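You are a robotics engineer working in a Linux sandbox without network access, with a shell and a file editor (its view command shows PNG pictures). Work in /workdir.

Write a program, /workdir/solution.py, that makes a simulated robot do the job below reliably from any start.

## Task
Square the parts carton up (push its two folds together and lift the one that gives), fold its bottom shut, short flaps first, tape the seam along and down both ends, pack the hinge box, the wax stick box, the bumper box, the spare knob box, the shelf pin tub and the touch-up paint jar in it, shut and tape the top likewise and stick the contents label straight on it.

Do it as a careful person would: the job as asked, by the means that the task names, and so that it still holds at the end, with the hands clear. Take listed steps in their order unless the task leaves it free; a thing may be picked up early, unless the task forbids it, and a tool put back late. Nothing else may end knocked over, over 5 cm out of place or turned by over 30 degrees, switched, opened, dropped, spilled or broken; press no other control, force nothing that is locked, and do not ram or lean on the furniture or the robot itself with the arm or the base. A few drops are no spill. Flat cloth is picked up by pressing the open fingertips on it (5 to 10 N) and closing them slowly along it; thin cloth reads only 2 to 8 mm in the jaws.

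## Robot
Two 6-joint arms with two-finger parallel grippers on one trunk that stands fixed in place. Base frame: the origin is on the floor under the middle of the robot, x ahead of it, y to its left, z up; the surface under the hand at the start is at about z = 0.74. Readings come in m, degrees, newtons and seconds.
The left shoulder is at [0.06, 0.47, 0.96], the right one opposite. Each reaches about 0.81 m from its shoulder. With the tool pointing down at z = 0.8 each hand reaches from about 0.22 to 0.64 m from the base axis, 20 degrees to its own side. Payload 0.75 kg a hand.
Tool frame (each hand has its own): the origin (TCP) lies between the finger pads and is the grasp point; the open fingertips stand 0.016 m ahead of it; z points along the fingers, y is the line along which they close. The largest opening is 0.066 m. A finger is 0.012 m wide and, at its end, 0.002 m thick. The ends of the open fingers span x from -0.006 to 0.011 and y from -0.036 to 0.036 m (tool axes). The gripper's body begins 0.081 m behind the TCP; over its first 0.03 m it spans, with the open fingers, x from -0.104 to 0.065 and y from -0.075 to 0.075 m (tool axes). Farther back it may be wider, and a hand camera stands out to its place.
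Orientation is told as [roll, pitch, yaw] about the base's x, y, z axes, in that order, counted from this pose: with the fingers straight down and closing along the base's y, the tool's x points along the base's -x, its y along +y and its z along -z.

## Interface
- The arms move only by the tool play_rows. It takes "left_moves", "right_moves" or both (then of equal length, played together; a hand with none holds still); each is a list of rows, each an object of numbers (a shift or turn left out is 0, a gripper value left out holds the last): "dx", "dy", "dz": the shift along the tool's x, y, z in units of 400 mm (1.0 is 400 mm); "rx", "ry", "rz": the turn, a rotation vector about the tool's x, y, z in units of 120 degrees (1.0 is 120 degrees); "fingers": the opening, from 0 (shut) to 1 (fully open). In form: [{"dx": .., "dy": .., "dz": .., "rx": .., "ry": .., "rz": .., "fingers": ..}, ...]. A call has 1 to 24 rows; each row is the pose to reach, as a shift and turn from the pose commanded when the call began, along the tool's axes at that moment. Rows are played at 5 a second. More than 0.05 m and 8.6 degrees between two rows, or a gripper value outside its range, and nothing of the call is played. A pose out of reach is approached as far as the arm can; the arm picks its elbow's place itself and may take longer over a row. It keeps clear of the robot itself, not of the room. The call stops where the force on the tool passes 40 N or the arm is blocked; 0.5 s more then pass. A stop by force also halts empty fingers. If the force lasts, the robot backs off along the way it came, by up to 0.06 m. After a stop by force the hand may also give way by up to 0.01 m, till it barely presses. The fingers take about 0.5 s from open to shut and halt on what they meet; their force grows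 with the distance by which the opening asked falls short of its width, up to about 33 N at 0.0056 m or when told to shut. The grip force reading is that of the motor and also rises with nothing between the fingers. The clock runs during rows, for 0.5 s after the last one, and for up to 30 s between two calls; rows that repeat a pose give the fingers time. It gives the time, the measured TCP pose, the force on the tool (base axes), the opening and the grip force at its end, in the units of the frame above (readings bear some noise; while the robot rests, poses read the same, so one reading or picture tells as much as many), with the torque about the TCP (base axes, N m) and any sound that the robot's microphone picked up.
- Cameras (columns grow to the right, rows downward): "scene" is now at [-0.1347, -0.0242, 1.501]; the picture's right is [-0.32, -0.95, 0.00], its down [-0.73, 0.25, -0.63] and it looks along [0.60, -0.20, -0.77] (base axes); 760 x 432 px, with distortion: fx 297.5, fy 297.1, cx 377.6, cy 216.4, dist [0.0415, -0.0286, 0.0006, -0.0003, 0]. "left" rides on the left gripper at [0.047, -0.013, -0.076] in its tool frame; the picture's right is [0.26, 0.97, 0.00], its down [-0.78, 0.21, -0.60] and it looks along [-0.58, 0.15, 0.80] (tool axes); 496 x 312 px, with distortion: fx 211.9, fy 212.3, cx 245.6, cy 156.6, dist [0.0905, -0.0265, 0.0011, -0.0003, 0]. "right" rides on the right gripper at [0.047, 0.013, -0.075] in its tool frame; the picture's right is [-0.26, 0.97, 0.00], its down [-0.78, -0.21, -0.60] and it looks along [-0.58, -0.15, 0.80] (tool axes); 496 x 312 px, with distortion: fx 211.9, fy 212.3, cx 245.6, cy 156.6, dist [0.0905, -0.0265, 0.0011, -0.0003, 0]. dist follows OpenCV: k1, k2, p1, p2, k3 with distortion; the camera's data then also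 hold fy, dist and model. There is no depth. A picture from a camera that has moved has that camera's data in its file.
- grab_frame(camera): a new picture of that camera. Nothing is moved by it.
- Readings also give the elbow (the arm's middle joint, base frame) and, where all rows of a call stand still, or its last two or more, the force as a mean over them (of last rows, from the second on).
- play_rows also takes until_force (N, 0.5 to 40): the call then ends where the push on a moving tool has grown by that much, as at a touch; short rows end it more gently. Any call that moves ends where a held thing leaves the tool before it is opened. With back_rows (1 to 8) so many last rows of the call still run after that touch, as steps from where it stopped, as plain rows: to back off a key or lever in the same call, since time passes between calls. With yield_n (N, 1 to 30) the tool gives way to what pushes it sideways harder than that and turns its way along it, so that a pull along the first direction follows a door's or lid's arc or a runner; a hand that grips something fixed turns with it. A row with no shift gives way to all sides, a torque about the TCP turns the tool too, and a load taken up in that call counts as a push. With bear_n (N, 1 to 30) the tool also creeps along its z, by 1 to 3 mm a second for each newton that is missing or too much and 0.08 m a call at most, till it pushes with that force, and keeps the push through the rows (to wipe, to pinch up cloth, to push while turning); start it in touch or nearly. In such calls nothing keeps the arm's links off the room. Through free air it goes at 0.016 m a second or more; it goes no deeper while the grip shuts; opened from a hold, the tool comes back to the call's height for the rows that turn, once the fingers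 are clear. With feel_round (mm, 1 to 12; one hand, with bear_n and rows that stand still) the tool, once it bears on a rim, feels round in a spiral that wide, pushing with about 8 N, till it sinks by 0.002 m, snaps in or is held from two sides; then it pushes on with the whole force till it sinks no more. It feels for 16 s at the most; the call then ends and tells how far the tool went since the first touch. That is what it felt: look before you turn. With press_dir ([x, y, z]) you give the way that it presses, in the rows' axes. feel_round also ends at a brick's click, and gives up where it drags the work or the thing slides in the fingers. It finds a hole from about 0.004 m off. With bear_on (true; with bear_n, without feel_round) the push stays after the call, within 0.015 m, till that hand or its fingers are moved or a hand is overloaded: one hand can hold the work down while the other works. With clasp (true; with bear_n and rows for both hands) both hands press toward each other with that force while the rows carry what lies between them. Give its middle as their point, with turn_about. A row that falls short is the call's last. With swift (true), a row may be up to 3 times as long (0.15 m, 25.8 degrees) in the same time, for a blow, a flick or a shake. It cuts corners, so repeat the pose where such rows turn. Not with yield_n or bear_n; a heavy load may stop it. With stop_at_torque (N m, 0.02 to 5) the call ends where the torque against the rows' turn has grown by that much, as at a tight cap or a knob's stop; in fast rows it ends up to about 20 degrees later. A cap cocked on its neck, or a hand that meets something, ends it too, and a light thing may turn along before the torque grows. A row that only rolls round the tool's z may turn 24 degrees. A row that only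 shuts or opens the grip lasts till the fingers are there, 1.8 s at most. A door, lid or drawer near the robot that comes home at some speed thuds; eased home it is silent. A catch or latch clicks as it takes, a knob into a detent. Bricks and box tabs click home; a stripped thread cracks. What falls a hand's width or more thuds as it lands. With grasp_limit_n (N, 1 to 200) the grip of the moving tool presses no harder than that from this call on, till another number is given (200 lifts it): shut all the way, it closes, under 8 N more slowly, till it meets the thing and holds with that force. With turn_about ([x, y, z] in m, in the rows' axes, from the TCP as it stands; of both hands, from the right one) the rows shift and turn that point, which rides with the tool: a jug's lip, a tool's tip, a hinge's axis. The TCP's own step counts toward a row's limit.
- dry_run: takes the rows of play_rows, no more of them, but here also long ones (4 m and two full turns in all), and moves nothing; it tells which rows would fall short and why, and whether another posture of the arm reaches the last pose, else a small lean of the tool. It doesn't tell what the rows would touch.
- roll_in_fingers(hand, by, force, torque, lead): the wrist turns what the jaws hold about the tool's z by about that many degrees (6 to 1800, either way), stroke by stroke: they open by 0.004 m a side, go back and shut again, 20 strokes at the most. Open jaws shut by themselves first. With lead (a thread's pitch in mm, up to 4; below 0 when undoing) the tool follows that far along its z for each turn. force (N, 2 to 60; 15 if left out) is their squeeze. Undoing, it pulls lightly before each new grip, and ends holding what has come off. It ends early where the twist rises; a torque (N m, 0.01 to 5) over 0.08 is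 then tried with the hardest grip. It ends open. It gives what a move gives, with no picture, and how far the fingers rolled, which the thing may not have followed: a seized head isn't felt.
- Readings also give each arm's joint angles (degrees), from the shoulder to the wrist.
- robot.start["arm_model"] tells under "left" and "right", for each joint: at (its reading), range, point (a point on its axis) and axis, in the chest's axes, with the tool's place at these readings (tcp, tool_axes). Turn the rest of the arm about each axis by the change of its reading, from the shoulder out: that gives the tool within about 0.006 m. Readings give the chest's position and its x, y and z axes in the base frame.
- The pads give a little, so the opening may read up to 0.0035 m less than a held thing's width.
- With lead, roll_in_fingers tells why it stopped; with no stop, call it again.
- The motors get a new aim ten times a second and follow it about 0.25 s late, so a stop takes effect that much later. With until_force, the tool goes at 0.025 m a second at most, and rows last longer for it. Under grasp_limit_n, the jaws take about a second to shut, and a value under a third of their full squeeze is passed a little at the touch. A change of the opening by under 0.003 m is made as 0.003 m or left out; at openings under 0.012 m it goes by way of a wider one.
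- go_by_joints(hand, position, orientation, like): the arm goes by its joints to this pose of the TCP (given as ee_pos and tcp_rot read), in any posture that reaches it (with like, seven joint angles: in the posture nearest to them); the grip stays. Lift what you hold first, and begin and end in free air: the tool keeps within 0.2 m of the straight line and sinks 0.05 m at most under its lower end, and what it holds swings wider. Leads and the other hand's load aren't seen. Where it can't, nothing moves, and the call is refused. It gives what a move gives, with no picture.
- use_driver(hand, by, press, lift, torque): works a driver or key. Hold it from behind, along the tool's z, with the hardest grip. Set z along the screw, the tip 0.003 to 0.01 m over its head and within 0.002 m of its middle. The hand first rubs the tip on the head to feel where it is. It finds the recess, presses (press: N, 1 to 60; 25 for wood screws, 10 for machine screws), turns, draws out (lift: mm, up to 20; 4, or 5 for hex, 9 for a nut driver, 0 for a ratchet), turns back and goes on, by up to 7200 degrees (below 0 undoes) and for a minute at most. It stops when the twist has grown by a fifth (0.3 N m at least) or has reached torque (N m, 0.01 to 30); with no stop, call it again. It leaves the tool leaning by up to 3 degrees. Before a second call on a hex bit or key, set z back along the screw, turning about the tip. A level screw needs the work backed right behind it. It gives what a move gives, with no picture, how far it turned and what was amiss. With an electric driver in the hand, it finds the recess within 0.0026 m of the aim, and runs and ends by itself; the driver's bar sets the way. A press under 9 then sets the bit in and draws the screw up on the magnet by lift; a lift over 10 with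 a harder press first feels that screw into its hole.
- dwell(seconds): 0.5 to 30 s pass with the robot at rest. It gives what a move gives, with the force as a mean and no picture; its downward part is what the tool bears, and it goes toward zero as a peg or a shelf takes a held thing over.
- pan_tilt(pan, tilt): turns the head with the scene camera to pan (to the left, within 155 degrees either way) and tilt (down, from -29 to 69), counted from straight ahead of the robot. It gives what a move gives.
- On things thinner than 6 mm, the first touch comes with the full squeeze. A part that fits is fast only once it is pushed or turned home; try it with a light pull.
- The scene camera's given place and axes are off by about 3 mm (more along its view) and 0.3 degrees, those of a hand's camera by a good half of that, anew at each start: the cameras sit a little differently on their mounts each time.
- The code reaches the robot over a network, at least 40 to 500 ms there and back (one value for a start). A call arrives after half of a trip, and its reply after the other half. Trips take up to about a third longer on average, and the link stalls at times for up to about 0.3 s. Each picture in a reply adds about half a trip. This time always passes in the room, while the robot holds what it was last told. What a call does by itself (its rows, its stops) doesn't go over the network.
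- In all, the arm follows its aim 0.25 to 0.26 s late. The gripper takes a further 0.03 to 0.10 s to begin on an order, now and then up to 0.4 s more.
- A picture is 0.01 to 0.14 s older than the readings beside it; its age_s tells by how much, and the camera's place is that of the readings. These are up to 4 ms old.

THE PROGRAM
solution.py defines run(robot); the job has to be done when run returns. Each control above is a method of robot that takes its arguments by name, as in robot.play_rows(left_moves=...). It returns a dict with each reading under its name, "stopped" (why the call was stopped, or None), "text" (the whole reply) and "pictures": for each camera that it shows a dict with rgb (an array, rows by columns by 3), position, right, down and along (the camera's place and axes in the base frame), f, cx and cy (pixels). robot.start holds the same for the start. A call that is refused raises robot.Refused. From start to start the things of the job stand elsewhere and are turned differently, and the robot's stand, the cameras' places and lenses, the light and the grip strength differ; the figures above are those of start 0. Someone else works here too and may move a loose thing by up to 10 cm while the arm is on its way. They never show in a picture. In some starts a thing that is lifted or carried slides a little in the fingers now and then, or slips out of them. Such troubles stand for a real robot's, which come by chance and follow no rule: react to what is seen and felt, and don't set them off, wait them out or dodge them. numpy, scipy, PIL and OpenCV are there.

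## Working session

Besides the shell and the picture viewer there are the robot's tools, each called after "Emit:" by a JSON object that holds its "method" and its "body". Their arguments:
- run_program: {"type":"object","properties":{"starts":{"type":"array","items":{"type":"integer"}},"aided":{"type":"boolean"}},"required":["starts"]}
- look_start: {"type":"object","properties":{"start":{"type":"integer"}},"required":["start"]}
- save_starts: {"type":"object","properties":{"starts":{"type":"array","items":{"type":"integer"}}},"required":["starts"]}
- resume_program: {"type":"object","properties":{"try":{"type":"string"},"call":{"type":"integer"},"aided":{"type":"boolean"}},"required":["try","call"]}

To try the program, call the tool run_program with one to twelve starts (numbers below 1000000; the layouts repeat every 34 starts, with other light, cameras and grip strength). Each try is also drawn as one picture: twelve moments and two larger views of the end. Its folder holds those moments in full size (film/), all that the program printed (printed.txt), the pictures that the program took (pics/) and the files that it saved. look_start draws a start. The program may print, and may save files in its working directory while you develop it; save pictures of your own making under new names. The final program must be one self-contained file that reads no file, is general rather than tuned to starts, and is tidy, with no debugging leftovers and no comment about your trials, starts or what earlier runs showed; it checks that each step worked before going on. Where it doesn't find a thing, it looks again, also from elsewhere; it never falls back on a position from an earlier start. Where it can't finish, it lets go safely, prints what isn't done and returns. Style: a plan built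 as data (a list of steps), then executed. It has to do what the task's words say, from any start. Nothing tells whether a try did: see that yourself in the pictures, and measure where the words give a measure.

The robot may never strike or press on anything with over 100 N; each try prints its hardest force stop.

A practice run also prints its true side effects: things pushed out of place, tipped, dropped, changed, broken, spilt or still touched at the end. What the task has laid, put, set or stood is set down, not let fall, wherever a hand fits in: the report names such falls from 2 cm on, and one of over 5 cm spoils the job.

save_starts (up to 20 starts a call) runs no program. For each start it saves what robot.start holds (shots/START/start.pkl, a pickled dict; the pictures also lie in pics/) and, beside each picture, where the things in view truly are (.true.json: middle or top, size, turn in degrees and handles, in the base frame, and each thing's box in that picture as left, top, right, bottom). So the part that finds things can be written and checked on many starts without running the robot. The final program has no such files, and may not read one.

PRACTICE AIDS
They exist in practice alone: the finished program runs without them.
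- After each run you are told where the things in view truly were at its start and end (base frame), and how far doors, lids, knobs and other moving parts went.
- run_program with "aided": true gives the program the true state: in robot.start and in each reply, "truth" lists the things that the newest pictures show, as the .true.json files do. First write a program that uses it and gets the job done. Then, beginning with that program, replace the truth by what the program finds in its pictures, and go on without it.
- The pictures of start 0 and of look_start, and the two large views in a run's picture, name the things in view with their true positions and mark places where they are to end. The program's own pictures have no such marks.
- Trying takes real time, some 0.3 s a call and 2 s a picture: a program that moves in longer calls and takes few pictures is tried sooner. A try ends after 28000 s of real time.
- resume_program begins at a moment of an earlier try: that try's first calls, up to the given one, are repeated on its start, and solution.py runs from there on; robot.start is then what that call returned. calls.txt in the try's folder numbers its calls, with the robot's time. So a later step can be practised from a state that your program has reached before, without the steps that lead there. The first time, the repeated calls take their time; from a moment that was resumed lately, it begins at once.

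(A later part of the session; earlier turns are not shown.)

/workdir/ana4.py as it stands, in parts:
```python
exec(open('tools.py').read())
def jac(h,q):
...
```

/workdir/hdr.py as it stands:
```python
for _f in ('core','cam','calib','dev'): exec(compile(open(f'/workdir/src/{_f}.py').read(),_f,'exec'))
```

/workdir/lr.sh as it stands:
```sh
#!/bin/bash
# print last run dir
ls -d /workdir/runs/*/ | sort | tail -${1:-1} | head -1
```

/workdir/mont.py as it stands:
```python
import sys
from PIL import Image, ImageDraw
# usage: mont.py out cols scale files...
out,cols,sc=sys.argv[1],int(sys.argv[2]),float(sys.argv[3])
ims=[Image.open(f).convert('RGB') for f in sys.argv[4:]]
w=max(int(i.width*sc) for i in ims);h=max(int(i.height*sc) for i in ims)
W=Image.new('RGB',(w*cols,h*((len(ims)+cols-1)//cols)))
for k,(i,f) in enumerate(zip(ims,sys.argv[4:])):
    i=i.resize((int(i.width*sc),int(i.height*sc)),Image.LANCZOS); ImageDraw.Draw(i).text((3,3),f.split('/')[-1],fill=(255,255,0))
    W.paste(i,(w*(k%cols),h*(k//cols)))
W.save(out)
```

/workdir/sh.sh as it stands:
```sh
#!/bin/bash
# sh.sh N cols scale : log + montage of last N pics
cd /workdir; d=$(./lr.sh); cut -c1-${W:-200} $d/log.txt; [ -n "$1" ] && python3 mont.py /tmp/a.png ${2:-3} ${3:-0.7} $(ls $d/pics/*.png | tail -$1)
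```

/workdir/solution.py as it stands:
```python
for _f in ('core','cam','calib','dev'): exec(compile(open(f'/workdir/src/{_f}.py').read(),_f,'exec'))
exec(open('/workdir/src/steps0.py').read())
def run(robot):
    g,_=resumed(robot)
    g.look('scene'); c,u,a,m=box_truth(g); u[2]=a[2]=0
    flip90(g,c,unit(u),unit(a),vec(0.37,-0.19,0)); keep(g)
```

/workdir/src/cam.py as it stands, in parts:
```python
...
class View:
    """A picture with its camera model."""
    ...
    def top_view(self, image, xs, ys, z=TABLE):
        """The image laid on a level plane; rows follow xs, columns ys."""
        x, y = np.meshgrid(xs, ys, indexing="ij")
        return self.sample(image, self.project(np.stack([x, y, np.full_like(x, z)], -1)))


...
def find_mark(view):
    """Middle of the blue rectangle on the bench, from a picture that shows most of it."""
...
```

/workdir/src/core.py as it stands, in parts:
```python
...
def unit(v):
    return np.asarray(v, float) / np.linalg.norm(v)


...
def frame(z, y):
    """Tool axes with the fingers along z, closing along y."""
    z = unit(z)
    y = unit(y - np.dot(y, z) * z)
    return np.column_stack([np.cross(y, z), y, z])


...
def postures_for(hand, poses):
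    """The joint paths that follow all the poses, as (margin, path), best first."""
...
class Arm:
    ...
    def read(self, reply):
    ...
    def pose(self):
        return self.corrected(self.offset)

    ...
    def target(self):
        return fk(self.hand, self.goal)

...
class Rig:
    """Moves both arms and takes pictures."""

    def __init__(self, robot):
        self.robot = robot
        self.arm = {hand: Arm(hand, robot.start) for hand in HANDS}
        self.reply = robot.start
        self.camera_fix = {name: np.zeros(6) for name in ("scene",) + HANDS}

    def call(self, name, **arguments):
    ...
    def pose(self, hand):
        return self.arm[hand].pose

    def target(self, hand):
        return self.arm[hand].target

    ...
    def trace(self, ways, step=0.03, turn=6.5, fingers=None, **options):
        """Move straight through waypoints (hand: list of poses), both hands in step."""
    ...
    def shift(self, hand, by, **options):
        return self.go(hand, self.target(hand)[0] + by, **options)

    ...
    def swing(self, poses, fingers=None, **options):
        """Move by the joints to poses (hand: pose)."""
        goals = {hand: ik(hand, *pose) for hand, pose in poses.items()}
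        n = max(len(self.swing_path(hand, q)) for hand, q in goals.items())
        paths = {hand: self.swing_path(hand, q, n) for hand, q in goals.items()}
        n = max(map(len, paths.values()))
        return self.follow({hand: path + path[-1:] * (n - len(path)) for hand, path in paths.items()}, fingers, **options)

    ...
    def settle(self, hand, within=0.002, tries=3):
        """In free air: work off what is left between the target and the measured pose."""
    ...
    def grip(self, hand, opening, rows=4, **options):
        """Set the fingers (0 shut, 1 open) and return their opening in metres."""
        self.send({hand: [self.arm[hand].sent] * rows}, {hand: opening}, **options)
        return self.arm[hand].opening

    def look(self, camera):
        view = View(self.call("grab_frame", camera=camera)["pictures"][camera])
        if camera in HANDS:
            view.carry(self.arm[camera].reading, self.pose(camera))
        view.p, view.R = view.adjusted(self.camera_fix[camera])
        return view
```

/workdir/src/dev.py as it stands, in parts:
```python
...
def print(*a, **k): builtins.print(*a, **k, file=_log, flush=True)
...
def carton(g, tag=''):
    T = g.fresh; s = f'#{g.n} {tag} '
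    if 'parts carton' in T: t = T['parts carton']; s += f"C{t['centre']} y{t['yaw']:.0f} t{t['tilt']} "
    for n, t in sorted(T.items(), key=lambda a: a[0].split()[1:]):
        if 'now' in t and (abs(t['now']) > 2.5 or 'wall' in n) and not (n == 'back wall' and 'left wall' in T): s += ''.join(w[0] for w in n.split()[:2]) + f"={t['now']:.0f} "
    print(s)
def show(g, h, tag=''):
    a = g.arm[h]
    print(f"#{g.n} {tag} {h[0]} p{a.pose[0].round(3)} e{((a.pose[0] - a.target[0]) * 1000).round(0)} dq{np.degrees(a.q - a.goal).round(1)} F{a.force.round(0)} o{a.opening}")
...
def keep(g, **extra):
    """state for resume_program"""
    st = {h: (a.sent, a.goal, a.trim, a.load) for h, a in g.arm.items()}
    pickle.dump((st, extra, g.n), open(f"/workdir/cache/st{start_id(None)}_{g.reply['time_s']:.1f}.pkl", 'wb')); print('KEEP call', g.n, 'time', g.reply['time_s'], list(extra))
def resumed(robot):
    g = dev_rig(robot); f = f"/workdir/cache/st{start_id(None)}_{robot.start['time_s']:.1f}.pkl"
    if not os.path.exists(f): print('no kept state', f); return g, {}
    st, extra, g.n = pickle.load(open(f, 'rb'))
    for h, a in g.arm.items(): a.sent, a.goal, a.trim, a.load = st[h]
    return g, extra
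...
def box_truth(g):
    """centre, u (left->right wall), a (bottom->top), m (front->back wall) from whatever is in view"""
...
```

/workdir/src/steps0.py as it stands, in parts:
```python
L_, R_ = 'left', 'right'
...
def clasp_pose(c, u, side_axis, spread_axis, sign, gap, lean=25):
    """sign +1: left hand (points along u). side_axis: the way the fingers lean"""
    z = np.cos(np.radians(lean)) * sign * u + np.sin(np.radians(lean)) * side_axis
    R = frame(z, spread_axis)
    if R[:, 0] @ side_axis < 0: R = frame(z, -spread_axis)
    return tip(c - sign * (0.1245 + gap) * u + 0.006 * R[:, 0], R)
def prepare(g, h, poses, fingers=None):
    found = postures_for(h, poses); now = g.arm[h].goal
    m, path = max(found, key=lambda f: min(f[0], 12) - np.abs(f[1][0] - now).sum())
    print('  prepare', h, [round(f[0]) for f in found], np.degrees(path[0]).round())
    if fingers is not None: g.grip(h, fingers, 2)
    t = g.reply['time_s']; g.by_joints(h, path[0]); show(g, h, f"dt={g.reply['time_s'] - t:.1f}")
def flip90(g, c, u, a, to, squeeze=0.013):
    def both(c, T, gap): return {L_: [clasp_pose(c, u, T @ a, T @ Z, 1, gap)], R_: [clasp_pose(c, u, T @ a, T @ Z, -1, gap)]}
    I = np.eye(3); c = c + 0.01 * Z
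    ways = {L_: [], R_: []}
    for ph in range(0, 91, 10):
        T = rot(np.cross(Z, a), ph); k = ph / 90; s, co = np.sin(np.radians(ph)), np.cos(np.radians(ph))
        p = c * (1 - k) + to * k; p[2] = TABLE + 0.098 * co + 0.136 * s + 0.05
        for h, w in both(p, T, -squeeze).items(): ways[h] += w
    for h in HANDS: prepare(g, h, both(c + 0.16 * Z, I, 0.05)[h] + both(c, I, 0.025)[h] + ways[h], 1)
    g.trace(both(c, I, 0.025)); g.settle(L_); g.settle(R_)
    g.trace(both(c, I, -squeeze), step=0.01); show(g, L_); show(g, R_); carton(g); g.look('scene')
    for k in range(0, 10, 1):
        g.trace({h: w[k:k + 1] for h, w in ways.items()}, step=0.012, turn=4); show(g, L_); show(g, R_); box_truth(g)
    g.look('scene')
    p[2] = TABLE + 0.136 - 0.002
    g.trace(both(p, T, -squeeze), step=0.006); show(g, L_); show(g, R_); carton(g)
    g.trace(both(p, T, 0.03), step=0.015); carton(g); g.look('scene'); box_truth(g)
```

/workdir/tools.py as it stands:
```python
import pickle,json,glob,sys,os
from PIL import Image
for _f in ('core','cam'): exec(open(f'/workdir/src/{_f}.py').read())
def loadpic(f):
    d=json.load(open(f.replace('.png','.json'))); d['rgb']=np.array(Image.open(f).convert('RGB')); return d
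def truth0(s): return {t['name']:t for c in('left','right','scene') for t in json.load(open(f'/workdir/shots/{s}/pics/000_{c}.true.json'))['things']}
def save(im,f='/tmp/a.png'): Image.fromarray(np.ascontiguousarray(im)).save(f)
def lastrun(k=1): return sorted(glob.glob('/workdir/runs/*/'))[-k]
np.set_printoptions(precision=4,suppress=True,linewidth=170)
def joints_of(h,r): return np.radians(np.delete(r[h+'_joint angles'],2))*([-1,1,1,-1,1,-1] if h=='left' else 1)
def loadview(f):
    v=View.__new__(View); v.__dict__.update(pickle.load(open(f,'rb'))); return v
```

```bash
cd /workdir && W=170 ./sh.sh | tail -42
```

```text
#134 dt=2.2 l p[ 0.389 -0.044  0.996] e[-0. -2. -2.] dq[-0.3  0.1 -0.2 -0.6  0.7 -0.4] F[ 1. -1.  4.] o0.0655
  prepare right [12] [-29.  11. 134. -94. -93. -55.]
#136 dt=4.0 r p[ 0.395 -0.425  0.995] e[ 1.  1. -3.] dq[ 0.3  0.4 -0.2 -0.1  0.4 -0. ] F[ 4. -1.  5.] o0.0659
#143  l p[ 0.401 -0.099  0.844] e[11.  7.  6.] dq[ 1.1 -0.7  0.4 -0.2 -0.3  0.3] F[-2. 12.  1.] o0.0651
#143  r p[ 0.399 -0.375  0.838] e[  6. -12.   0.] dq[-1.8 -0.1 -0.1  0.7  0.1  0.1] F[ -1. -14.  -2.] o0.0659
#143  C[0.402, -0.236, 0.742] y-90 t0 rw=90 lw=90 
#145  l p[ 0.401 -0.095  0.877] e[ 11.  10. -11.] dq[ 1.1  0.6  0.6 -0.9 -0.2  0.4] F[ 0.  8. -4.] o0.0651
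#145  r p[ 0.397 -0.37   0.888] e[ 4. -8. -0.] dq[-1.1  0.1  0.1  0.8  0.   0.5] F[-2. -8. -2.] o0.0659
   box c[ 0.4   -0.232  0.87 ] u[-0.01 -1.    0.07] a[ 1.   -0.01 -0.02] th85 n9 res2.5
#146  l p[ 0.4   -0.091  0.9  ] e[ 13.  10. -10.] dq[ 1.4  0.7  0.4 -0.3 -0.   0.2] F[ 0. 10. -3.] o0.0655
#146  r p[ 0.394 -0.366  0.91 ] e[ 4. -8. -1.] dq[-1.2  0.1  0.1  0.6  0.2  0.2] F[  4. -10.  -3.] o0.0659
   box c[ 0.396 -0.227  0.891] u[-0.01 -1.    0.06] a[ 0.98 -0.02 -0.19] th86 n8 res1.9
#147  l p[ 0.397 -0.086  0.918] e[ 12.  10. -11.] dq[ 1.3  0.7  0.5 -0.4 -0.1  0.4] F[ 3.  6. -4.] o0.0659
#147  r p[ 0.392 -0.361  0.93 ] e[ 4. -8.  1.] dq[-1.3 -0.3  0.1  0.4  0.3  0.4] F[ -4. -10.  -3.] o0.0659
   box c[ 0.39  -0.223  0.91 ] u[-0.   -1.    0.07] a[ 0.94 -0.03 -0.35] th86 n8 res2.1
#148  l p[ 0.393 -0.081  0.931] e[ 11.  10. -13.] dq[ 1.2  0.6  0.8 -0.5  0.3  1. ] F[-1. 10. -4.] o0.0659
#148  r p[ 0.391 -0.356  0.944] e[ 6. -8.  1.] dq[-1.1 -0.2 -0.1  0.7  0.6 -0. ] F[  1. -11.  -0.] o0.0659
   box c[ 0.386 -0.218  0.924] u[ 0.02 -1.    0.08] a[ 0.86 -0.02 -0.5 ] th85 n8 res2.1
#149  l p[ 0.39  -0.077  0.94 ] e[ 10.   9. -13.] dq[1.2 0.7 0.6 0.5 0.4 0.6] F[ 0. 11. -6.] o0.0659
#149  r p[ 0.388 -0.352  0.954] e[ 5. -9.  1.] dq[-1.4 -0.4  0.1  0.4  0.7 -0.1] F[ -2. -12.   2.] o0.0659
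   box c[ 0.38  -0.214  0.934] u[ 0.02 -1.    0.08] a[ 0.76 -0.04 -0.64] th86 n8 res2.2
#150  l p[ 0.379 -0.08   0.958] e[1. 1. 0.] dq[ 0.2 -0.   0.1 -0.4 -0.2  0.3] F[ 0. -0. -2.] o0.0655
#150  r p[ 0.381 -0.339  0.958] e[ 0. -1. -1.] dq[-0.1 -0.1  0.2  0.2  0.2 -0.1] F[-1. -3. -1.] o0.0659
   box c[ 0.338 -0.206  0.9  ] u[ 0.28 -0.93  0.24] a[ 0.91  0.18 -0.39] th65 n8 res3.5
#151  l p[ 0.377 -0.076  0.96 ] e[2. 0. 2.] dq[ 0.3  0.1 -0.3  0.4 -0.5 -0.3] F[ 3. -6. -2.] o0.0655
#151  r p[ 0.38  -0.336  0.958] e[ 1. -2. -0.] dq[-0.4 -0.1 -0.1 -0.2  0.2  0. ] F[ 0. -2.  1.] o0.0659
   box c[ 0.345 -0.195  0.891] u[ 0.3  -0.94  0.19] a[ 0.9   0.21 -0.39] th64 n8 res3.0
#152  l p[ 0.374 -0.07   0.955] e[1. 1. 3.] dq[ 0.3 -0.3 -0.2  1.7 -0.4 -1.4] F[-2.  3. -1.] o0.0655
#152  r p[ 0.377 -0.33   0.95 ] e[ 1. -1. -3.] dq[-0.2  0.6 -0.2 -0.3  0.   0.1] F[-1. -1. -3.] o0.0659
   box c[ 0.345 -0.185  0.886] u[ 0.27 -0.95  0.15] a[ 0.9   0.2  -0.38] th64 n8 res3.1
#153  l p[ 0.372 -0.065  0.946] e[1. 2. 4.] dq[ 0.2 -0.5  0.1  0.7 -0.3 -1. ] F[-3.  4.  1.] o0.0655
#153  r p[ 0.373 -0.324  0.939] e[-1. -1. -3.] dq[-0.1  0.2  0.3 -0.   0.3 -0.1] F[-2. -1. -2.] o0.0659
   box c[ 0.344 -0.177  0.881] u[ 0.24 -0.96  0.13] a[ 0.91  0.18 -0.37] th63 n8 res2.9
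#154  l p[ 0.369 -0.061  0.933] e[0. 0. 6.] dq[ 0.1 -0.6 -0.1  0.8 -0.3 -1. ] F[-2.  2.  0.] o0.0655
#154  r p[ 0.371 -0.319  0.925] e[-1. -1. -2.] dq[-0.1  0.1  0.3 -0.1  0.3 -0.1] F[-2. -3. -2.] o0.0659
   box c[ 0.343 -0.173  0.879] u[ 0.22 -0.97  0.11] a[ 0.91  0.17 -0.37] th62 n8 res3.6
#156  l p[ 0.368 -0.061  0.881] e[-0.  1.  6.] dq[ 0.1 -0.7  0.3 -0.  -0.4 -0.3] F[ 2. -0.  1.] o0.0655
#156  r p[ 0.37  -0.319  0.874] e[-2. -1. -2.] dq[-0.1 -0.   0.3 -0.2  0.3  0.4] F[ 2. -1. -5.] o0.0659
#156  C[0.322, -0.122, 0.789] y-70 t22 ft=4 lw=45 rw=45 
#157  C[0.324, -0.12, 0.788] y-73 t16 lw=51 rw=51 
   box c[ 0.358 -0.176  0.845] u[ 0.29 -0.94 -0.15] a[ 0.92  0.32 -0.24] th51 n9 res4.3
KEEP call 158 time 270.4 []
```

```bash
cd /workdir && d=$(./lr.sh); ls $d/film $d/pics | tail -50 | tr '\n' ' '; tail -16 $d/calls.txt | cut -c1-150; python3 mont.py /tmp/a.png 3 0.8 $(ls $d/film/* | tail -7 | head -6)
```

```text
/workdir/runs/029_start0//film: 00_228s.png 01_231s.png 02_231s.png 03_243s.png 04_249s.png 05_249s.png 06_263s.png 07_263s.png 08_266s.png 09_270s.png 10_270s.png 11_270s.png  /workdir/runs/029_start0//pics: 167_scene.json 167_scene.png 180_scene.json 180_scene.png 192_scene.json 192_scene.png 195_scene.json 195_scene.png 143 249.3 s play_rows
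144 249.3 s grab_frame
145 251.5 s play_rows
146 253.0 s play_rows
147 254.6 s play_rows
148 256.2 s play_rows
149 257.8 s play_rows
150 259.6 s play_rows
151 261.1 s play_rows
152 262.7 s play_rows
153 264.3 s play_rows
154 265.9 s play_rows
155 265.9 s grab_frame
156 268.8 s play_rows
157 270.4 s play_rows
158 270.4 s grab_frame
```

View /tmp/a.png

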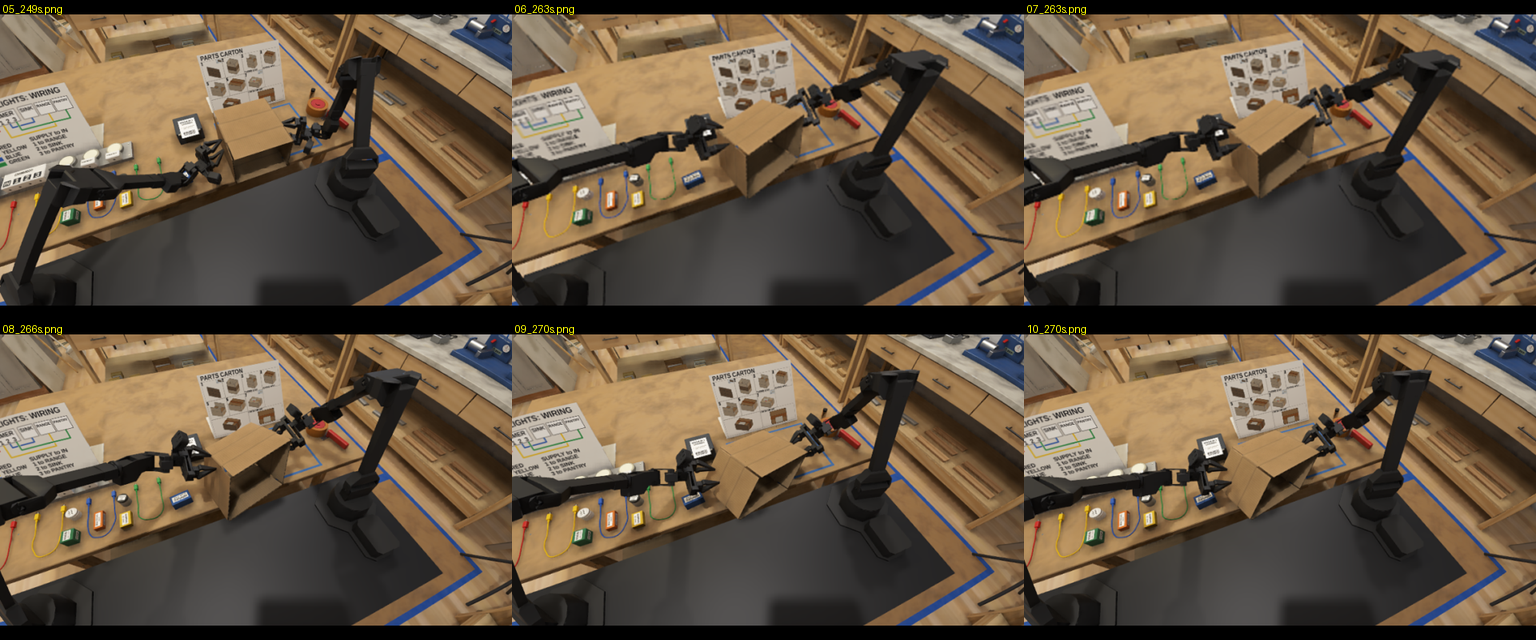

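```bash
cd /workdir && cat hdr.py - > solution.py <<'E'
exec(open('/workdir/src/steps0.py').read())
def run(robot):
    g,_=resumed(robot)
    g.look('scene'); c,u,a,m=box_truth(g); u[2]=a[2]=0; u=unit(u); a=unit(a); squeeze=0.013
    def both(c, T, gap, dz=0): return {L_: [clasp_pose(c+dz*Z, u, T @ a, T @ Z, 1, gap)], R_: [clasp_pose(c, u, T @ a, T @ Z, -1, gap)]}
    def rel(tag):
        c,u,a,m=box_truth(g); s=''
        for h,sg in ((L_,-1),(R_,1)):
            t=g.fresh.get(h+' wall'); p,R=g.pose(h); n=unit(np.cross(m,a)) 
            if t: s+=f" {h}: {((R.T@(np.array(t['centre'])-p))*1000).round()}"
        print(tag,s)
    I=np.eye(3); c=c+0.01*Z; up=c+0.12*Z
    for h in HANDS: prepare(g, h, both(c + 0.16 * Z, I, 0.05)[h] + both(c, I, 0.025)[h] + both(up,rot(Y,45),0)[h]+ both(up,rot(Y,90),0)[h], 1)
    g.trace(both(c, I, 0.025)); g.settle(L_); g.settle(R_)
    g.trace(both(c, I, -squeeze), step=0.01); rel('clasp')
    g.trace(both(up, I, -squeeze), step=0.02); rel('up')
    for dz in (0.015,0.03,0.045,0.012):
        g.trace(both(up, I, -squeeze,dz), step=0.01); rel(dz); show(g,L_)
    for ph in (20,35,40,43,46,49,55,70,90):
        T=rot(np.cross(Z,a),ph); g.trace(both(up,T,-squeeze,0.012),turn=4); rel(ph); show(g,L_); print(np.degrees(g.arm[L_].angles).round())
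        if ph in (40,49): g.look(L_); g.look('scene')
E
```

```text
(no output)
```

Emit:
{"method": "resume_program", "body": {"try": "025_start0", "call": 131, "aided": true}}

```text
start 0: the program ran to its end; ended at 272 s after 30 calls; force stops 0; side effects: hinge box was let fall 5 cm into its place; picture: runs/030_start0/film.png
truly, at the start (base frame, m): hinge box middle [0.308, 0.049, 0.76], turned 97.0 degrees; parts carton inside top [0.425, -0.26, 0.828], turned -90.0 degrees; wax stick box middle [0.345, -0.045, 0.751], turned -89.0 degrees; bumper box middle [0.424, 0.112, 0.75], turned 159.0 degrees; spare knob box middle [0.42, -0.045, 0.76], turned -89.0 degrees; shelf pin tub middle [0.502, 0.003, 0.757], turned 146.0 degrees; touch-up paint jar middle [0.414, 0.019, 0.761], turned -159.0 degrees; contents label middle [0.59, 0.005, 0.815], turned -90.0 degrees; parts carton front bottom flap middle [0.376, -0.26, 0.742], turned to 0.0 degrees (shut 90.0, open 0.0); parts carton left bottom flap middle [0.38, -0.225, 0.749], turned to 0.0 degrees (shut 90.0, open 0.0); parts carton back bottom flap middle [0.376, -0.43, 0.752], turned to 0.0 degrees (shut 90.0, open 0.0); parts carton left wall middle [0.47, -0.225, 0.749], turned to 2.0 degrees (shut 90.0, open 0.0); parts carton back wall middle [0.47, -0.43, 0.752], turned to 178.0 degrees (shut 90.0, open 0.0); parts carton left top flap middle [0.56, -0.225, 0.749], turned to 0.0 degrees (shut 90.0, open 0.0); parts carton front top flap middle [0.564, -0.26, 0.742], turned to 0.0 degrees (shut 90.0, open 0.0); parts carton back top flap middle [0.564, -0.43, 0.752], turned to 0.0 degrees (shut 90.0, open 0.0)
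truly, at the end (base frame, m): parts carton middle [0.362, -0.192, 0.742], turned -76.0 degrees; hinge box middle [0.361, 0.094, 0.76], turned 98.0 degrees; wax stick box middle [0.393, 0.407, 0.751], turned 1.0 degrees; bumper box middle [0.358, 0.311, 0.75], turned -179.0 degrees; spare knob box middle [0.355, 0.499, 0.76], turned 0.0 degrees; shelf pin tub middle [0.456, 0.499, 0.757], turned -165.0 degrees; touch-up paint jar middle [0.446, 0.31, 0.761], turned -106.0 degrees; contents label middle [0.59, 0.005, 0.815], turned -90.0 degrees; parts carton right wall middle [0.397, -0.328, 0.826], turned to 77.0 degrees (shut 90.0, open 0.0); parts carton back wall middle [0.371, -0.229, 0.911], turned to 103.0 degrees (shut 90.0, open 0.0); parts carton back top flap middle [0.462, -0.205, 0.911], turned to 0.2 degrees (shut 90.0, open 0.0); parts carton right bottom flap middle [0.31, -0.35, 0.826], turned to -0.0 degrees (shut 90.0, open 0.0); parts carton left wall middle [0.336, -0.092, 0.827], turned to 77.0 degrees (shut 90.0, open 0.0); parts carton left top flap middle [0.424, -0.07, 0.827], turned to 0.0 degrees (shut 90.0, open 0.0); parts carton back bottom flap middle [0.28, -0.252, 0.91], turned to 1.5 degrees (shut 90.0, open 0.0); parts carton right top flap middle [0.484, -0.306, 0.826], turned to -0.0 degrees (shut 90.0, open 0.0)
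truly, parts that move: parts carton front bottom flap turns from 90 (shut) to 0 (open) degrees: 0 at the start, 0 to 0 on the way, 0 at the end; parts carton left bottom flap turns from 90 (shut) to 0 (open) degrees: 0 at the start, -0.9 to 0 on the way, -0.9 at the end; parts carton back bottom flap turns from 90 (shut) to 0 (open) degrees: 0 at the start, 0 to 1.7 on the way, 1.5 at the end; parts carton left wall turns from 90 (shut) to 0 (open) degrees: 2 at the start, 2 to 99.6 on the way, 77 at the end; parts carton back wall turns from 90 (shut) to 0 (open) degrees: 178 at the start, 80.4 to 178 on the way, 103 at the end; parts carton left top flap turns from 90 (shut) to 0 (open) degrees: 0 at the start, 0 to 0 on the way, 0 at the end; parts carton front top flap turns from 90 (shut) to 0 (open) degrees: 0 at the start, 0 to 0 on the way, 0 at the end; parts carton back top flap turns from 90 (shut) to 0 (open) degrees: 0 at the start, 0 to 0.2 on the way, 0.2 at the end
```

```bash
cd /workdir && W=120 ./sh.sh | tail -56 | grep -v '^\[' | cut -c1-100
```

```text
  prepare left [15] [-54.  27. 105.  15. -43.  79.]
#134 dt=2.1 l p[ 0.388 -0.045  0.997] e[-1. -2. -1.] dq[-0.3  0.1 -0.2 -0.4  0.7 -0.6] F[ 1. -1.  4.
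  prepare right [12] [-29.  11. 134. -94. -93. -55.]
#136 dt=4.0 r p[ 0.394 -0.426  0.995] e[ 0.  0. -3.] dq[ 0.1  0.2  0.  -0.2  0.6  0.2] F[5. 1. 3.] o
   box c[ 0.402 -0.236  0.829] u[-0. -1. -0.] a[ 1. -0. -0.] th90 n9 res1.7
clasp  left: [ -6. -15.  14.] right: [-6.  9. 16.]
   box c[ 0.401 -0.232  0.941] u[-0.01 -1.    0.05] a[ 1.   -0.01 -0.02] th86 n8 res2.4
up  left: [ -6. -16.  14.] right: [-6.  9. 15.]
   box c[ 0.402 -0.233  0.949] u[-0.02 -1.   -0.01] a[ 1.   -0.01 -0.01] th90 n8 res2.3
0.015  left: [ -6. -15.  14.] right: [-6. 10. 15.]
#145  l p[ 0.404 -0.096  0.966] e[13. 10. -7.] dq[ 1.4  0.3  0.5 -0.  -0.1 -0.2] F[ 2.  6. -2.] o0.0
   box c[ 0.402 -0.233  0.958] u[-0.02 -1.   -0.1 ] a[ 1.   -0.02 -0.02] th95 n8 res2.4
0.03  left: [ -6. -16.  14.] right: [-7.  9. 16.]
#146  l p[ 0.403 -0.097  0.986] e[13.  9. -2.] dq[ 1.4  0.   0.4  0.  -0.2 -0.3] F[ 1.  7. -4.] o0.0
   box c[ 0.4   -0.234  0.967] u[-0.01 -0.99 -0.17] a[ 1.   -0.01 -0.01] th100 n8 res2.1
0.045  left: [ -7. -16.  14.] right: [-6.  9. 16.]
#147  l p[ 0.401 -0.098  1.004] e[11.  7.  0.] dq[ 1.  -0.2  0.2 -0.8 -0.   0.5] F[1. 6. 0.] o0.0655
   box c[ 0.402 -0.233  0.951] u[-0.02 -1.   -0.04] a[ 1.   -0.02 -0.01] th92 n8 res2.7
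0.012  left: [ -6. -16.  14.] right: [-6.  9. 16.]
#148  l p[ 0.404 -0.097  0.971] e[14.  9.  1.] dq[ 1.3 -0.2  0.2 -0.5 -0.   0.5] F[ 2.  9. -1.] o0.0
   box c[ 0.396 -0.233  0.947] u[-0.   -1.    0.01] a[ 0.93 -0.01 -0.36] th89 n8 res2.2
20  left: [ -7. -18.  13.] right: [-6. 10. 16.]
#149  l p[ 0.402 -0.096  0.962] e[12.  9. -8.] dq[ 1.3  0.2  0.5 -0.1  0.3  0.6] F[-0. 10. -2.] o0.0
   box c[ 0.393 -0.233  0.947] u[-0. -1.  0.] a[ 0.82 -0.   -0.58] th90 n8 res2.8
35  left: [ -6. -19.  14.] right: [-6. 12. 16.]
#150  l p[ 0.403 -0.096  0.963] e[13.  9. -8.] dq[ 1.3  0.3  0.4 -0.1  0.3  0.9] F[ 2.  7. -4.] o0.0
   box c[ 0.392 -0.234  0.947] u[ 0.   -1.   -0.01] a[ 0.76  0.   -0.65] th90 n8 res2.1
40  left: [ -6. -20.  14.] right: [-6. 12. 16.]
#151  l p[ 0.404 -0.097  0.964] e[13.  9. -7.] dq[1.3 0.3 0.2 0.6 0.5 0.3] F[ 1. 11. -2.] o0.0659
   box c[ 0.378 -0.231  0.916] u[ 0.18 -0.96  0.21] a[ 0.87  0.05 -0.49] th70 n8 res2.6
43  left: [ 14. -84.  20.] right: [ 2. 11. 23.]
#154  l p[ 0.397 -0.102  0.966] e[ 7.  4. -5.] dq[ 0.6  0.4 -0.2  0.2  0.4  0.5] F[ 3.  0. -2.] o0.0
   box c[ 0.366 -0.21   0.827] u[ 0.25 -0.97 -0.  ] a[0.97 0.25 0.  ] th77 n8 res2.1
46  left: [  62. -138.   15.] right: [74. 88. 72.]
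#155  l p[ 0.392 -0.105  0.967] e[ 2.  0. -4.] dq[ 0.2  0.4 -0.3  1.2  0.1 -1. ] F[ 1. -1. -3.] o0.0
   box c[ 0.366 -0.21   0.827] u[ 0.25 -0.97 -0.  ] a[0.97 0.25 0.  ] th77 n8 res2.1
49  left: [  71. -135.   16.] right: [79. 81. 74.]
#156  l p[ 0.392 -0.107  0.969] e[ 1. -1. -2.] dq[-0.   0.4 -0.4 -0.4  0.1  0.1] F[ 2. -5. -1.] o0.0
   box c[ 0.366 -0.21   0.827] u[ 0.25 -0.97 -0.  ] a[0.97 0.25 0.  ] th77 n9 res2.4
55  left: [  85. -129.   22.] right: [86. 71. 77.]
#159  l p[ 0.393 -0.106  0.971] e[ 2. -0.  0.] dq[ 0.1  0.2 -0.3 -0.2  0.1 -0.1] F[ 4. -7. -2.] o0.0
   box c[ 0.366 -0.21   0.827] u[ 0.25 -0.97 -0.  ] a[0.97 0.25 0.  ] th77 n9 res2.4
70  left: [ 116. -104.   39.] right: [99. 41. 84.]
#160  l p[ 0.392 -0.104  0.977] e[1. 1. 6.] dq[ 0.2 -0.5 -0.1  1.  -0.3 -1. ] F[-1.  1. -1.] o0.0655
   box c[ 0.366 -0.21   0.827] u[ 0.25 -0.97 -0.  ] a[0.97 0.25 0.  ] th77 n9 res2.4
90  left: [140. -56.  51.] right: [105.  -3.  87.]
#161  l p[ 0.392 -0.104  0.976] e[0. 2. 4.] dq[ 0.  -0.6  0.3  0.6  0.1 -0.5] F[-6.  7. -1.] o0.0655
```

```bash
cd /workdir && python3 - <<'E'
s=open('/workdir/src/steps0.py').read()
s=s.replace("""    for k in range(0, 10, 1):
        g.trace({h: w[k:k + 1] for h, w in ways.items()}, step=0.012, turn=4); show(g, L_); show(g, R_); box_truth(g)""","""    for k in range(0, 10, 2):
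        g.trace({h: w[k:k + 2] for h, w in ways.items()}, step=0.012, turn=4); box_truth(g)
        if (g.pose(R_)[0] - g.target(R_)[0]) @ u < 0.004:
            print('lost'); g.trace({h: [(g.target(h)[0] + s * 0.05 * u, g.target(h)[1])] for h, s in ((L_, -1), (R_, 1))}); g.look('scene'); return False""")
s=s.replace("0.136 * s + 0.05","0.136 * s + 0.025")
s=s.replace("g.look('scene'); box_truth(g)\n","g.look('scene'); box_truth(g); return True\n")
open('/workdir/src/steps0.py','w').write(s)
E
cat hdr.py - > solution.py <<'E'
exec(open('/workdir/src/steps0.py').read())
def run(robot):
    g,_=resumed(robot)
    for k in range(3):
        g.look('scene'); c,u,a,m=box_truth(g); u[2]=a[2]=0
        if flip90(g,c,unit(u),unit(a),vec(0.37,-0.19,0)): break
    keep(g)
E
```

```text
(no output)
```

Emit:
{"method": "resume_program", "body": {"try": "025_start0", "call": 131, "aided": true}}

```text
start 0: the program crashed; ended at 277 s after 36 calls; force stops 3, the hardest at 44 N; side effects: spares carton left is still touched; spares carton front bottom is still touched; picture: runs/031_start0/film.png
truly, at the start (base frame, m): hinge box middle [0.308, 0.049, 0.76], turned 97.0 degrees; parts carton inside top [0.425, -0.26, 0.828], turned -90.0 degrees; wax stick box middle [0.345, -0.045, 0.751], turned -89.0 degrees; bumper box middle [0.424, 0.112, 0.75], turned 159.0 degrees; spare knob box middle [0.42, -0.045, 0.76], turned -89.0 degrees; shelf pin tub middle [0.502, 0.003, 0.757], turned 146.0 degrees; touch-up paint jar middle [0.414, 0.019, 0.761], turned -159.0 degrees; contents label middle [0.59, 0.005, 0.815], turned -90.0 degrees; parts carton front bottom flap middle [0.376, -0.26, 0.742], turned to 0.0 degrees (shut 90.0, open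 0.0); parts carton left bottom flap middle [0.38, -0.225, 0.749], turned to 0.0 degrees (shut 90.0, open 0.0); parts carton back bottom flap middle [0.376, -0.43, 0.752], turned to 0.0 degrees (shut 90.0, open 0.0); parts carton left wall middle [0.47, -0.225, 0.749], turned to 2.0 degrees (shut 90.0, open 0.0); parts carton back wall middle [0.47, -0.43, 0.752], turned to 178.0 degrees (shut 90.0, open 0.0); parts carton left top flap middle [0.56, -0.225, 0.749], turned to 0.0 degrees (shut 90.0, open 0.0); parts carton front top flap middle [0.564, -0.26, 0.742], turned to 0.0 degrees (shut 90.0, open 0.0); parts carton back top flap middle [0.564, -0.43, 0.752], turned to 0.0 degrees (shut 90.0, open 0.0)
truly, at the end (base frame, m): parts carton middle [0.245, -0.091, 0.872], turned -24.0 degrees; hinge box middle [0.361, 0.094, 0.76], turned 98.0 degrees; wax stick box middle [0.393, 0.407, 0.751], turned 1.0 degrees; bumper box middle [0.358, 0.311, 0.75], turned -179.0 degrees; spare knob box middle [0.355, 0.499, 0.76], turned 0.0 degrees; shelf pin tub middle [0.456, 0.499, 0.757], turned -165.0 degrees; touch-up paint jar middle [0.446, 0.31, 0.761], turned -106.0 degrees; contents label middle [0.59, 0.005, 0.815], turned -90.0 degrees; parts carton left wall middle [0.253, -0.119, 1.013], turned to 85.3 degrees (shut 90.0, open 0.0); parts carton left top flap middle [0.307, -0.048, 1.024], turned to 0.0 degrees (shut 90.0, open 0.0); parts carton left bottom flap middle [0.198, -0.189, 1.003], turned to -1.2 degrees (shut 90.0, open 0.0); parts carton front top flap middle [0.302, -0.018, 0.884], turned to 1.3 degrees (shut 90.0, open 0.0); parts carton back bottom flap middle [0.309, -0.268, 0.928], turned to 1.5 degrees (shut 90.0, open 0.0); parts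 carton front bottom flap middle [0.189, -0.165, 0.861], turned to 1.5 degrees (shut 90.0, open 0.0); parts carton back wall middle [0.366, -0.195, 0.94], turned to 94.7 degrees (shut 90.0, open 0.0); parts carton back top flap middle [0.423, -0.121, 0.952], turned to 0.0 degrees (shut 90.0, open 0.0)
truly, parts that move: parts carton front bottom flap turns from 90 (shut) to 0 (open) degrees: 0 at the start, 0 to 2.6 on the way, 1.5 at the end; parts carton left bottom flap turns from 90 (shut) to 0 (open) degrees: 0 at the start, -1.5 to 0 on the way, -1.2 at the end; parts carton back bottom flap turns from 90 (shut) to 0 (open) degrees: 0 at the start, 0 to 2.5 on the way, 1.5 at the end; parts carton left wall turns from 90 (shut) to 0 (open) degrees: 2 at the start, 2 to 90.2 on the way, 85.3 at the end; parts carton back wall turns from 90 (shut) to 0 (open) degrees: 178 at the start, 89.9 to 178 on the way, 94.7 at the end; parts carton left top flap turns from 90 (shut) to 0 (open) degrees: 0 at the start, 0 to 0 on the way, 0 at the end; parts carton front top flap turns from 90 (shut) to 0 (open) degrees: 0 at the start, 0 to 1.3 on the way, 1.3 at the end; parts carton back top flap turns from 90 (shut) to 0 (open) degrees: 0 at the start, 0 to 0 on the way, 0 at the end
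Traceback (most recent call last):
  File "solution.py", line 7, in run
    if flip90(g,c,unit(u),unit(a),vec(0.37,-0.19,0)): break
       ~~~~~~^^^^^^^^^^^^^^^^^^^^^^^^^^^^^^^^^^^^^^^
  File "<string>", line 42, in flip90
  File "<string>", line 29, in prepare
  File "core", line 171, in postures_for
<run_path>.OutOfReach: the right arm cannot follow the way from [ 0.445 -0.35   1.047]
```

```bash
cd /workdir && W=120 ./sh.sh 2 2 0.8
```

```text
   box c[ 0.393 -0.234  0.828] u[ 0.01 -1.    0.  ] a[1.   0.01 0.  ] th83 n9 res1.8
  prepare left [17] [-54.  27. 105.  15. -43.  79.]
#134 dt=2.1 l p[ 0.388 -0.045  0.997] e[-1. -2. -1.] dq[-0.3  0.1 -0.2 -0.4  0.7 -0.6] F[ 1. -1.  4.] o0.0655
  prepare right [12] [-29.  11. 134. -94. -93. -55.]
#136 dt=4.0 r p[ 0.394 -0.426  0.995] e[ 0.  0. -3.] dq[ 0.1  0.2  0.  -0.2  0.6  0.2] F[5. 1. 3.] o0.0659
#143  l p[ 0.401 -0.099  0.843] e[11.  7.  5.] dq[ 1.  -0.4  0.3 -0.6 -0.6  0.2] F[-2. 11.  1.] o0.0648
#143  r p[ 0.4   -0.375  0.838] e[  6. -12.  -0.] dq[-1.8 -0.1 -0.2  0.7  0.2  0.1] F[ -3. -12.   2.] o0.0659
#143  C[0.402, -0.236, 0.742] y-90 t0 rw=90 lw=90 
   box c[ 0.396 -0.227  0.866] u[-0.   -1.    0.06] a[ 0.98 -0.01 -0.18] th86 n8 res2.3
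   box c[ 0.385 -0.218  0.898] u[ 0.01 -1.    0.07] a[ 0.87 -0.02 -0.5 ] th86 n8 res2.1
   box c[ 0.329 -0.211  0.9  ] u[ 0.37 -0.91  0.21] a[ 0.87  0.26 -0.42] th63 n8 res3.3
lost
   box c[ 0.325 -0.221  0.869] u[ 0.35 -0.93 -0.13] a[ 0.88  0.37 -0.3 ] th71 n9 res3.1
  prepare left [10] [-82.  17. 112. -51. -53. 127.]
#152 dt=2.7 l p[ 0.259 -0.044  1.032] e[ 3. -2. -7.] dq[ 0.4  1.1 -0.3  0.5 -0.2 -0.9] F[  2. -11.  -4.] o0.0655
  prepare right [2] [ -22.   12.  120. -103. -103.  -44.]
#154 dt=1.2 r p[ 0.39  -0.398  1.04 ] e[-2.  2.  1.] dq[ 0.2 -0.6  0.3 -0.3  0.2  0.5] F[-9.  5.  0.] o0.0659
   >> 155 ["left hand out of reach, approached as far as the arm can: row 6 (row 6: the arm would meet the robot's body;
   >> 156 ["left hand out of reach, approached as far as the arm can: row 1 (row 1: the arm would meet the robot's body;
   >> 157 ["left hand out of reach, approached as far as the arm can: row 1 (row 1: the arm would meet the robot's body;
   >> 158 ["left hand out of reach, approached as far as the arm can: row 1 (row 1: the arm would meet the robot's body;
   >> 159 ['stopped in row 3 (right hand): the force on the tool passed its limit at 44 N (the readings are from after t
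   >> 160 ['stopped in row 7 (right hand): the force on the tool passed its limit at 40 N (the readings are from after t
#160  l p[ 0.273 -0.087  0.947] e[0. 0. 0.] dq[0. 0. 0. 0. 0. 0.] F[ 2. -5. -2.] o0.0659
#160  r p[ 0.393 -0.386  0.903] e[ 0.  0. -0.] dq[0. 0. 0. 0. 0. 0.] F[-4.  2.  0.] o0.0588
#160  C[0.299, -0.184, 0.822] y-56 t42 lw=86 rw=86 
   >> 162 ['stopped in row 6 (left hand): the force on the tool passed its limit at 40 N (the readings are from after th
   box c[ 0.34  -0.246  0.879] u[ 0.4  -0.57 -0.72] a[ 0.82  0.57 -0.  ] th82 n8 res2.1
lost
   box c[ 0.33  -0.197  0.877] u[ 0.44 -0.57 -0.69] a[0.81 0.59 0.02] th80 n10 res2.7
  prepare left [16, 16] [-93.  23. 100. -76. -70. 144.]
#167 dt=1.5 l p[ 0.214 -0.045  1.024] e[  2.   0. -22.] dq[ 0.2  2.   0.8 -0.  -0.  -0.1] F[ 0. -1. -7.] o0.0659
```

```bash
cd /workdir
cat > /tmp/t.py <<'E'
exec(open('tools.py').read())
im=np.full((4*250,5*330,3),255,np.uint8)
for s in range(20):
    T=truth0(s); st=pickle.load(open(f'shots/{s}/start.pkl','rb')); v=View(st['pictures']['scene'])
    xs,ys=np.arange(0.85,0.1,-0.003),np.arange(0.3,-0.69,-0.003)
    top=v.top_view(v.rgb,xs,ys).copy()
    lab=T.get('contents label')
    def px(p): return (int((0.3-p[1])/0.003),int((0.85-p[0])/0.003))
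    if lab:
        c=np.array(lab['centre']); R=rot(Z,lab['yaw']+90)
        cv2.polylines(top,[np.array([px(c+R@vec(a,b,0)) for a,b in((-.057,-.06),(.086,-.06),(.086,.06),(-.057,.06))])],True,(255,0,255),1)
    cv2.drawMarker(top,px((0.38,-0.15)),(0,255,0),cv2.MARKER_CROSS,12,2)
    cv2.putText(top,str(s),(4,20),0,0.7,(255,255,0),2)
    im[s//5*250:s//5*250+top.shape[0],s%5*330:s%5*330+top.shape[1]]=top[:250,:330]
    try: mk=find_mark(v).round(2)
    except Trouble: mk=None
    print(s,mk,lab and (lab['centre'][:2],lab['yaw']))
save(im)
E
python3 /tmp/t.py
```

```text
0 [ 0.48 -0.34] ([0.59, 0.005], -90.0)
1 [ 0.49 -0.34] ([0.592, 0.083], -89.0)
2 [ 0.44 -0.38] ([0.551, 0.021], -109.0)
3 [ 0.48 -0.3 ] ([0.576, 0.072], -94.0)
4 [ 0.48 -0.39] ([0.59, -0.045], -90.0)
5 [ 0.48 -0.34] ([0.52, -0.04], -107.0)
6 [ 0.47 -0.34] ([0.505, 0.017], -95.0)
7 [ 0.47 -0.24] ([0.601, 0.053], -88.0)
8 [ 0.48 -0.35] ([0.594, 0.014], -86.0)
9 [ 0.47 -0.24] ([0.641, 0.088], -102.0)
10 [ 0.48 -0.34] ([0.628, 0.045], -108.0)
11 [ 0.47 -0.24] ([0.644, 0.086], -108.0)
12 [ 0.48 -0.34] ([0.593, 0.068], -91.0)
13 [ 0.47 -0.35] ([0.59, 0.005], -90.0)
14 [ 0.49 -0.35] ([0.588, 0.047], -94.0)
15 [ 0.48 -0.25] ([0.59, 0.105], -90.0)
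16 [ 0.47 -0.35] ([0.563, 0.01], -89.0)
17 [ 0.48 -0.34] ([0.597, 0.027], -79.0)
18 [ 0.44 -0.44] ([0.568, -0.141], -99.0)
19 [ 0.48 -0.24] ([0.599, 0.057], -80.0)
```

View /tmp/a.png

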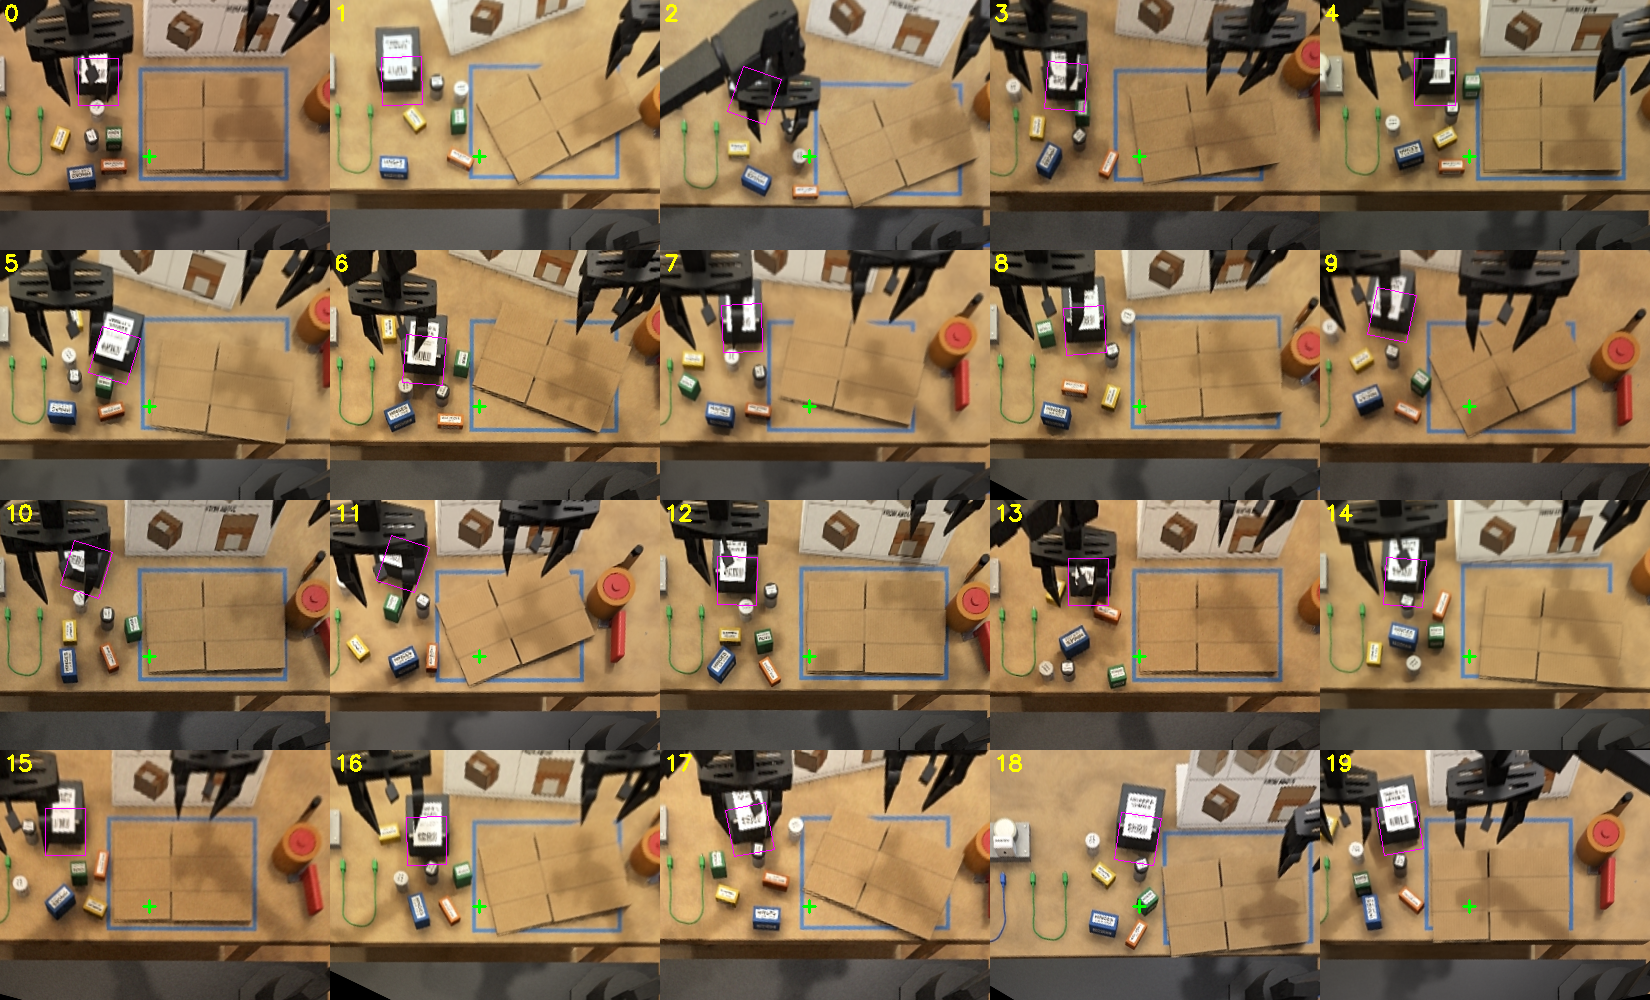

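```bash
cd /workdir && cat >> src/steps0.py <<'E'
def pinch_flip(g, c, u, a, to, yaw, th=85):
    h = L_; local = vec(0.085 * np.cos(np.radians(th)) - 0.055, -0.111, 0.086); C0 = np.column_stack([u, a, Z])
    z = unit(vec(1, 1, 0)); Rl = frame(z, Z)
    if Rl[1, 0] < 0: Rl = frame(z, -Z)
    def pose(c, C, back=0): return c + C @ (local - back * z), C @ Rl
    way = []
    for ph in range(0, 91, 10):
        k = ph / 90; s, co = np.sin(np.radians(ph)), np.cos(np.radians(ph))
        p = c * (1 - k) + to * k; p[2] = TABLE + 0.089 * co + 0.136 * s + 0.05
        way.append(pose(p, rot(Z, yaw * k) @ rot(np.cross(Z, a), ph) @ C0))
    start = pose(c, C0, 0.07)
    prepare(g, h, [(start[0] + 0.08 * Z, start[1]), start, pose(c, C0)] + way, 0.6)
    g.go(h, *start); g.settle(h); g.go(h, *pose(c, C0), step=0.015); g.settle(h); carton(g); print('grip', g.grip(h, 0)); carton(g); g.look('scene')
    for k in range(0, 10, 2):
        g.trace({h: way[k:k + 2]}, step=0.02); show(g, h); box_truth(g); carton(g)
    g.look('scene')
    for dz in (-0.02, -0.02, -0.012): g.shift(h, dz * Z); show(g, h); box_truth(g); carton(g)
    g.look('scene')
E
cat hdr.py - > solution.py <<'E'
exec(open('/workdir/src/steps0.py').read())
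def run(robot):
    g,_=resumed(robot)
    g.swing({R_:REST[R_]})
    g.look('scene'); c,u,a,m=box_truth(g); u[2]=a[2]=0
    pinch_flip(g,c,unit(u),unit(a),vec(0.41,-0.17,0),60,83)
    keep(g)
E
```

```text
(no output)
```

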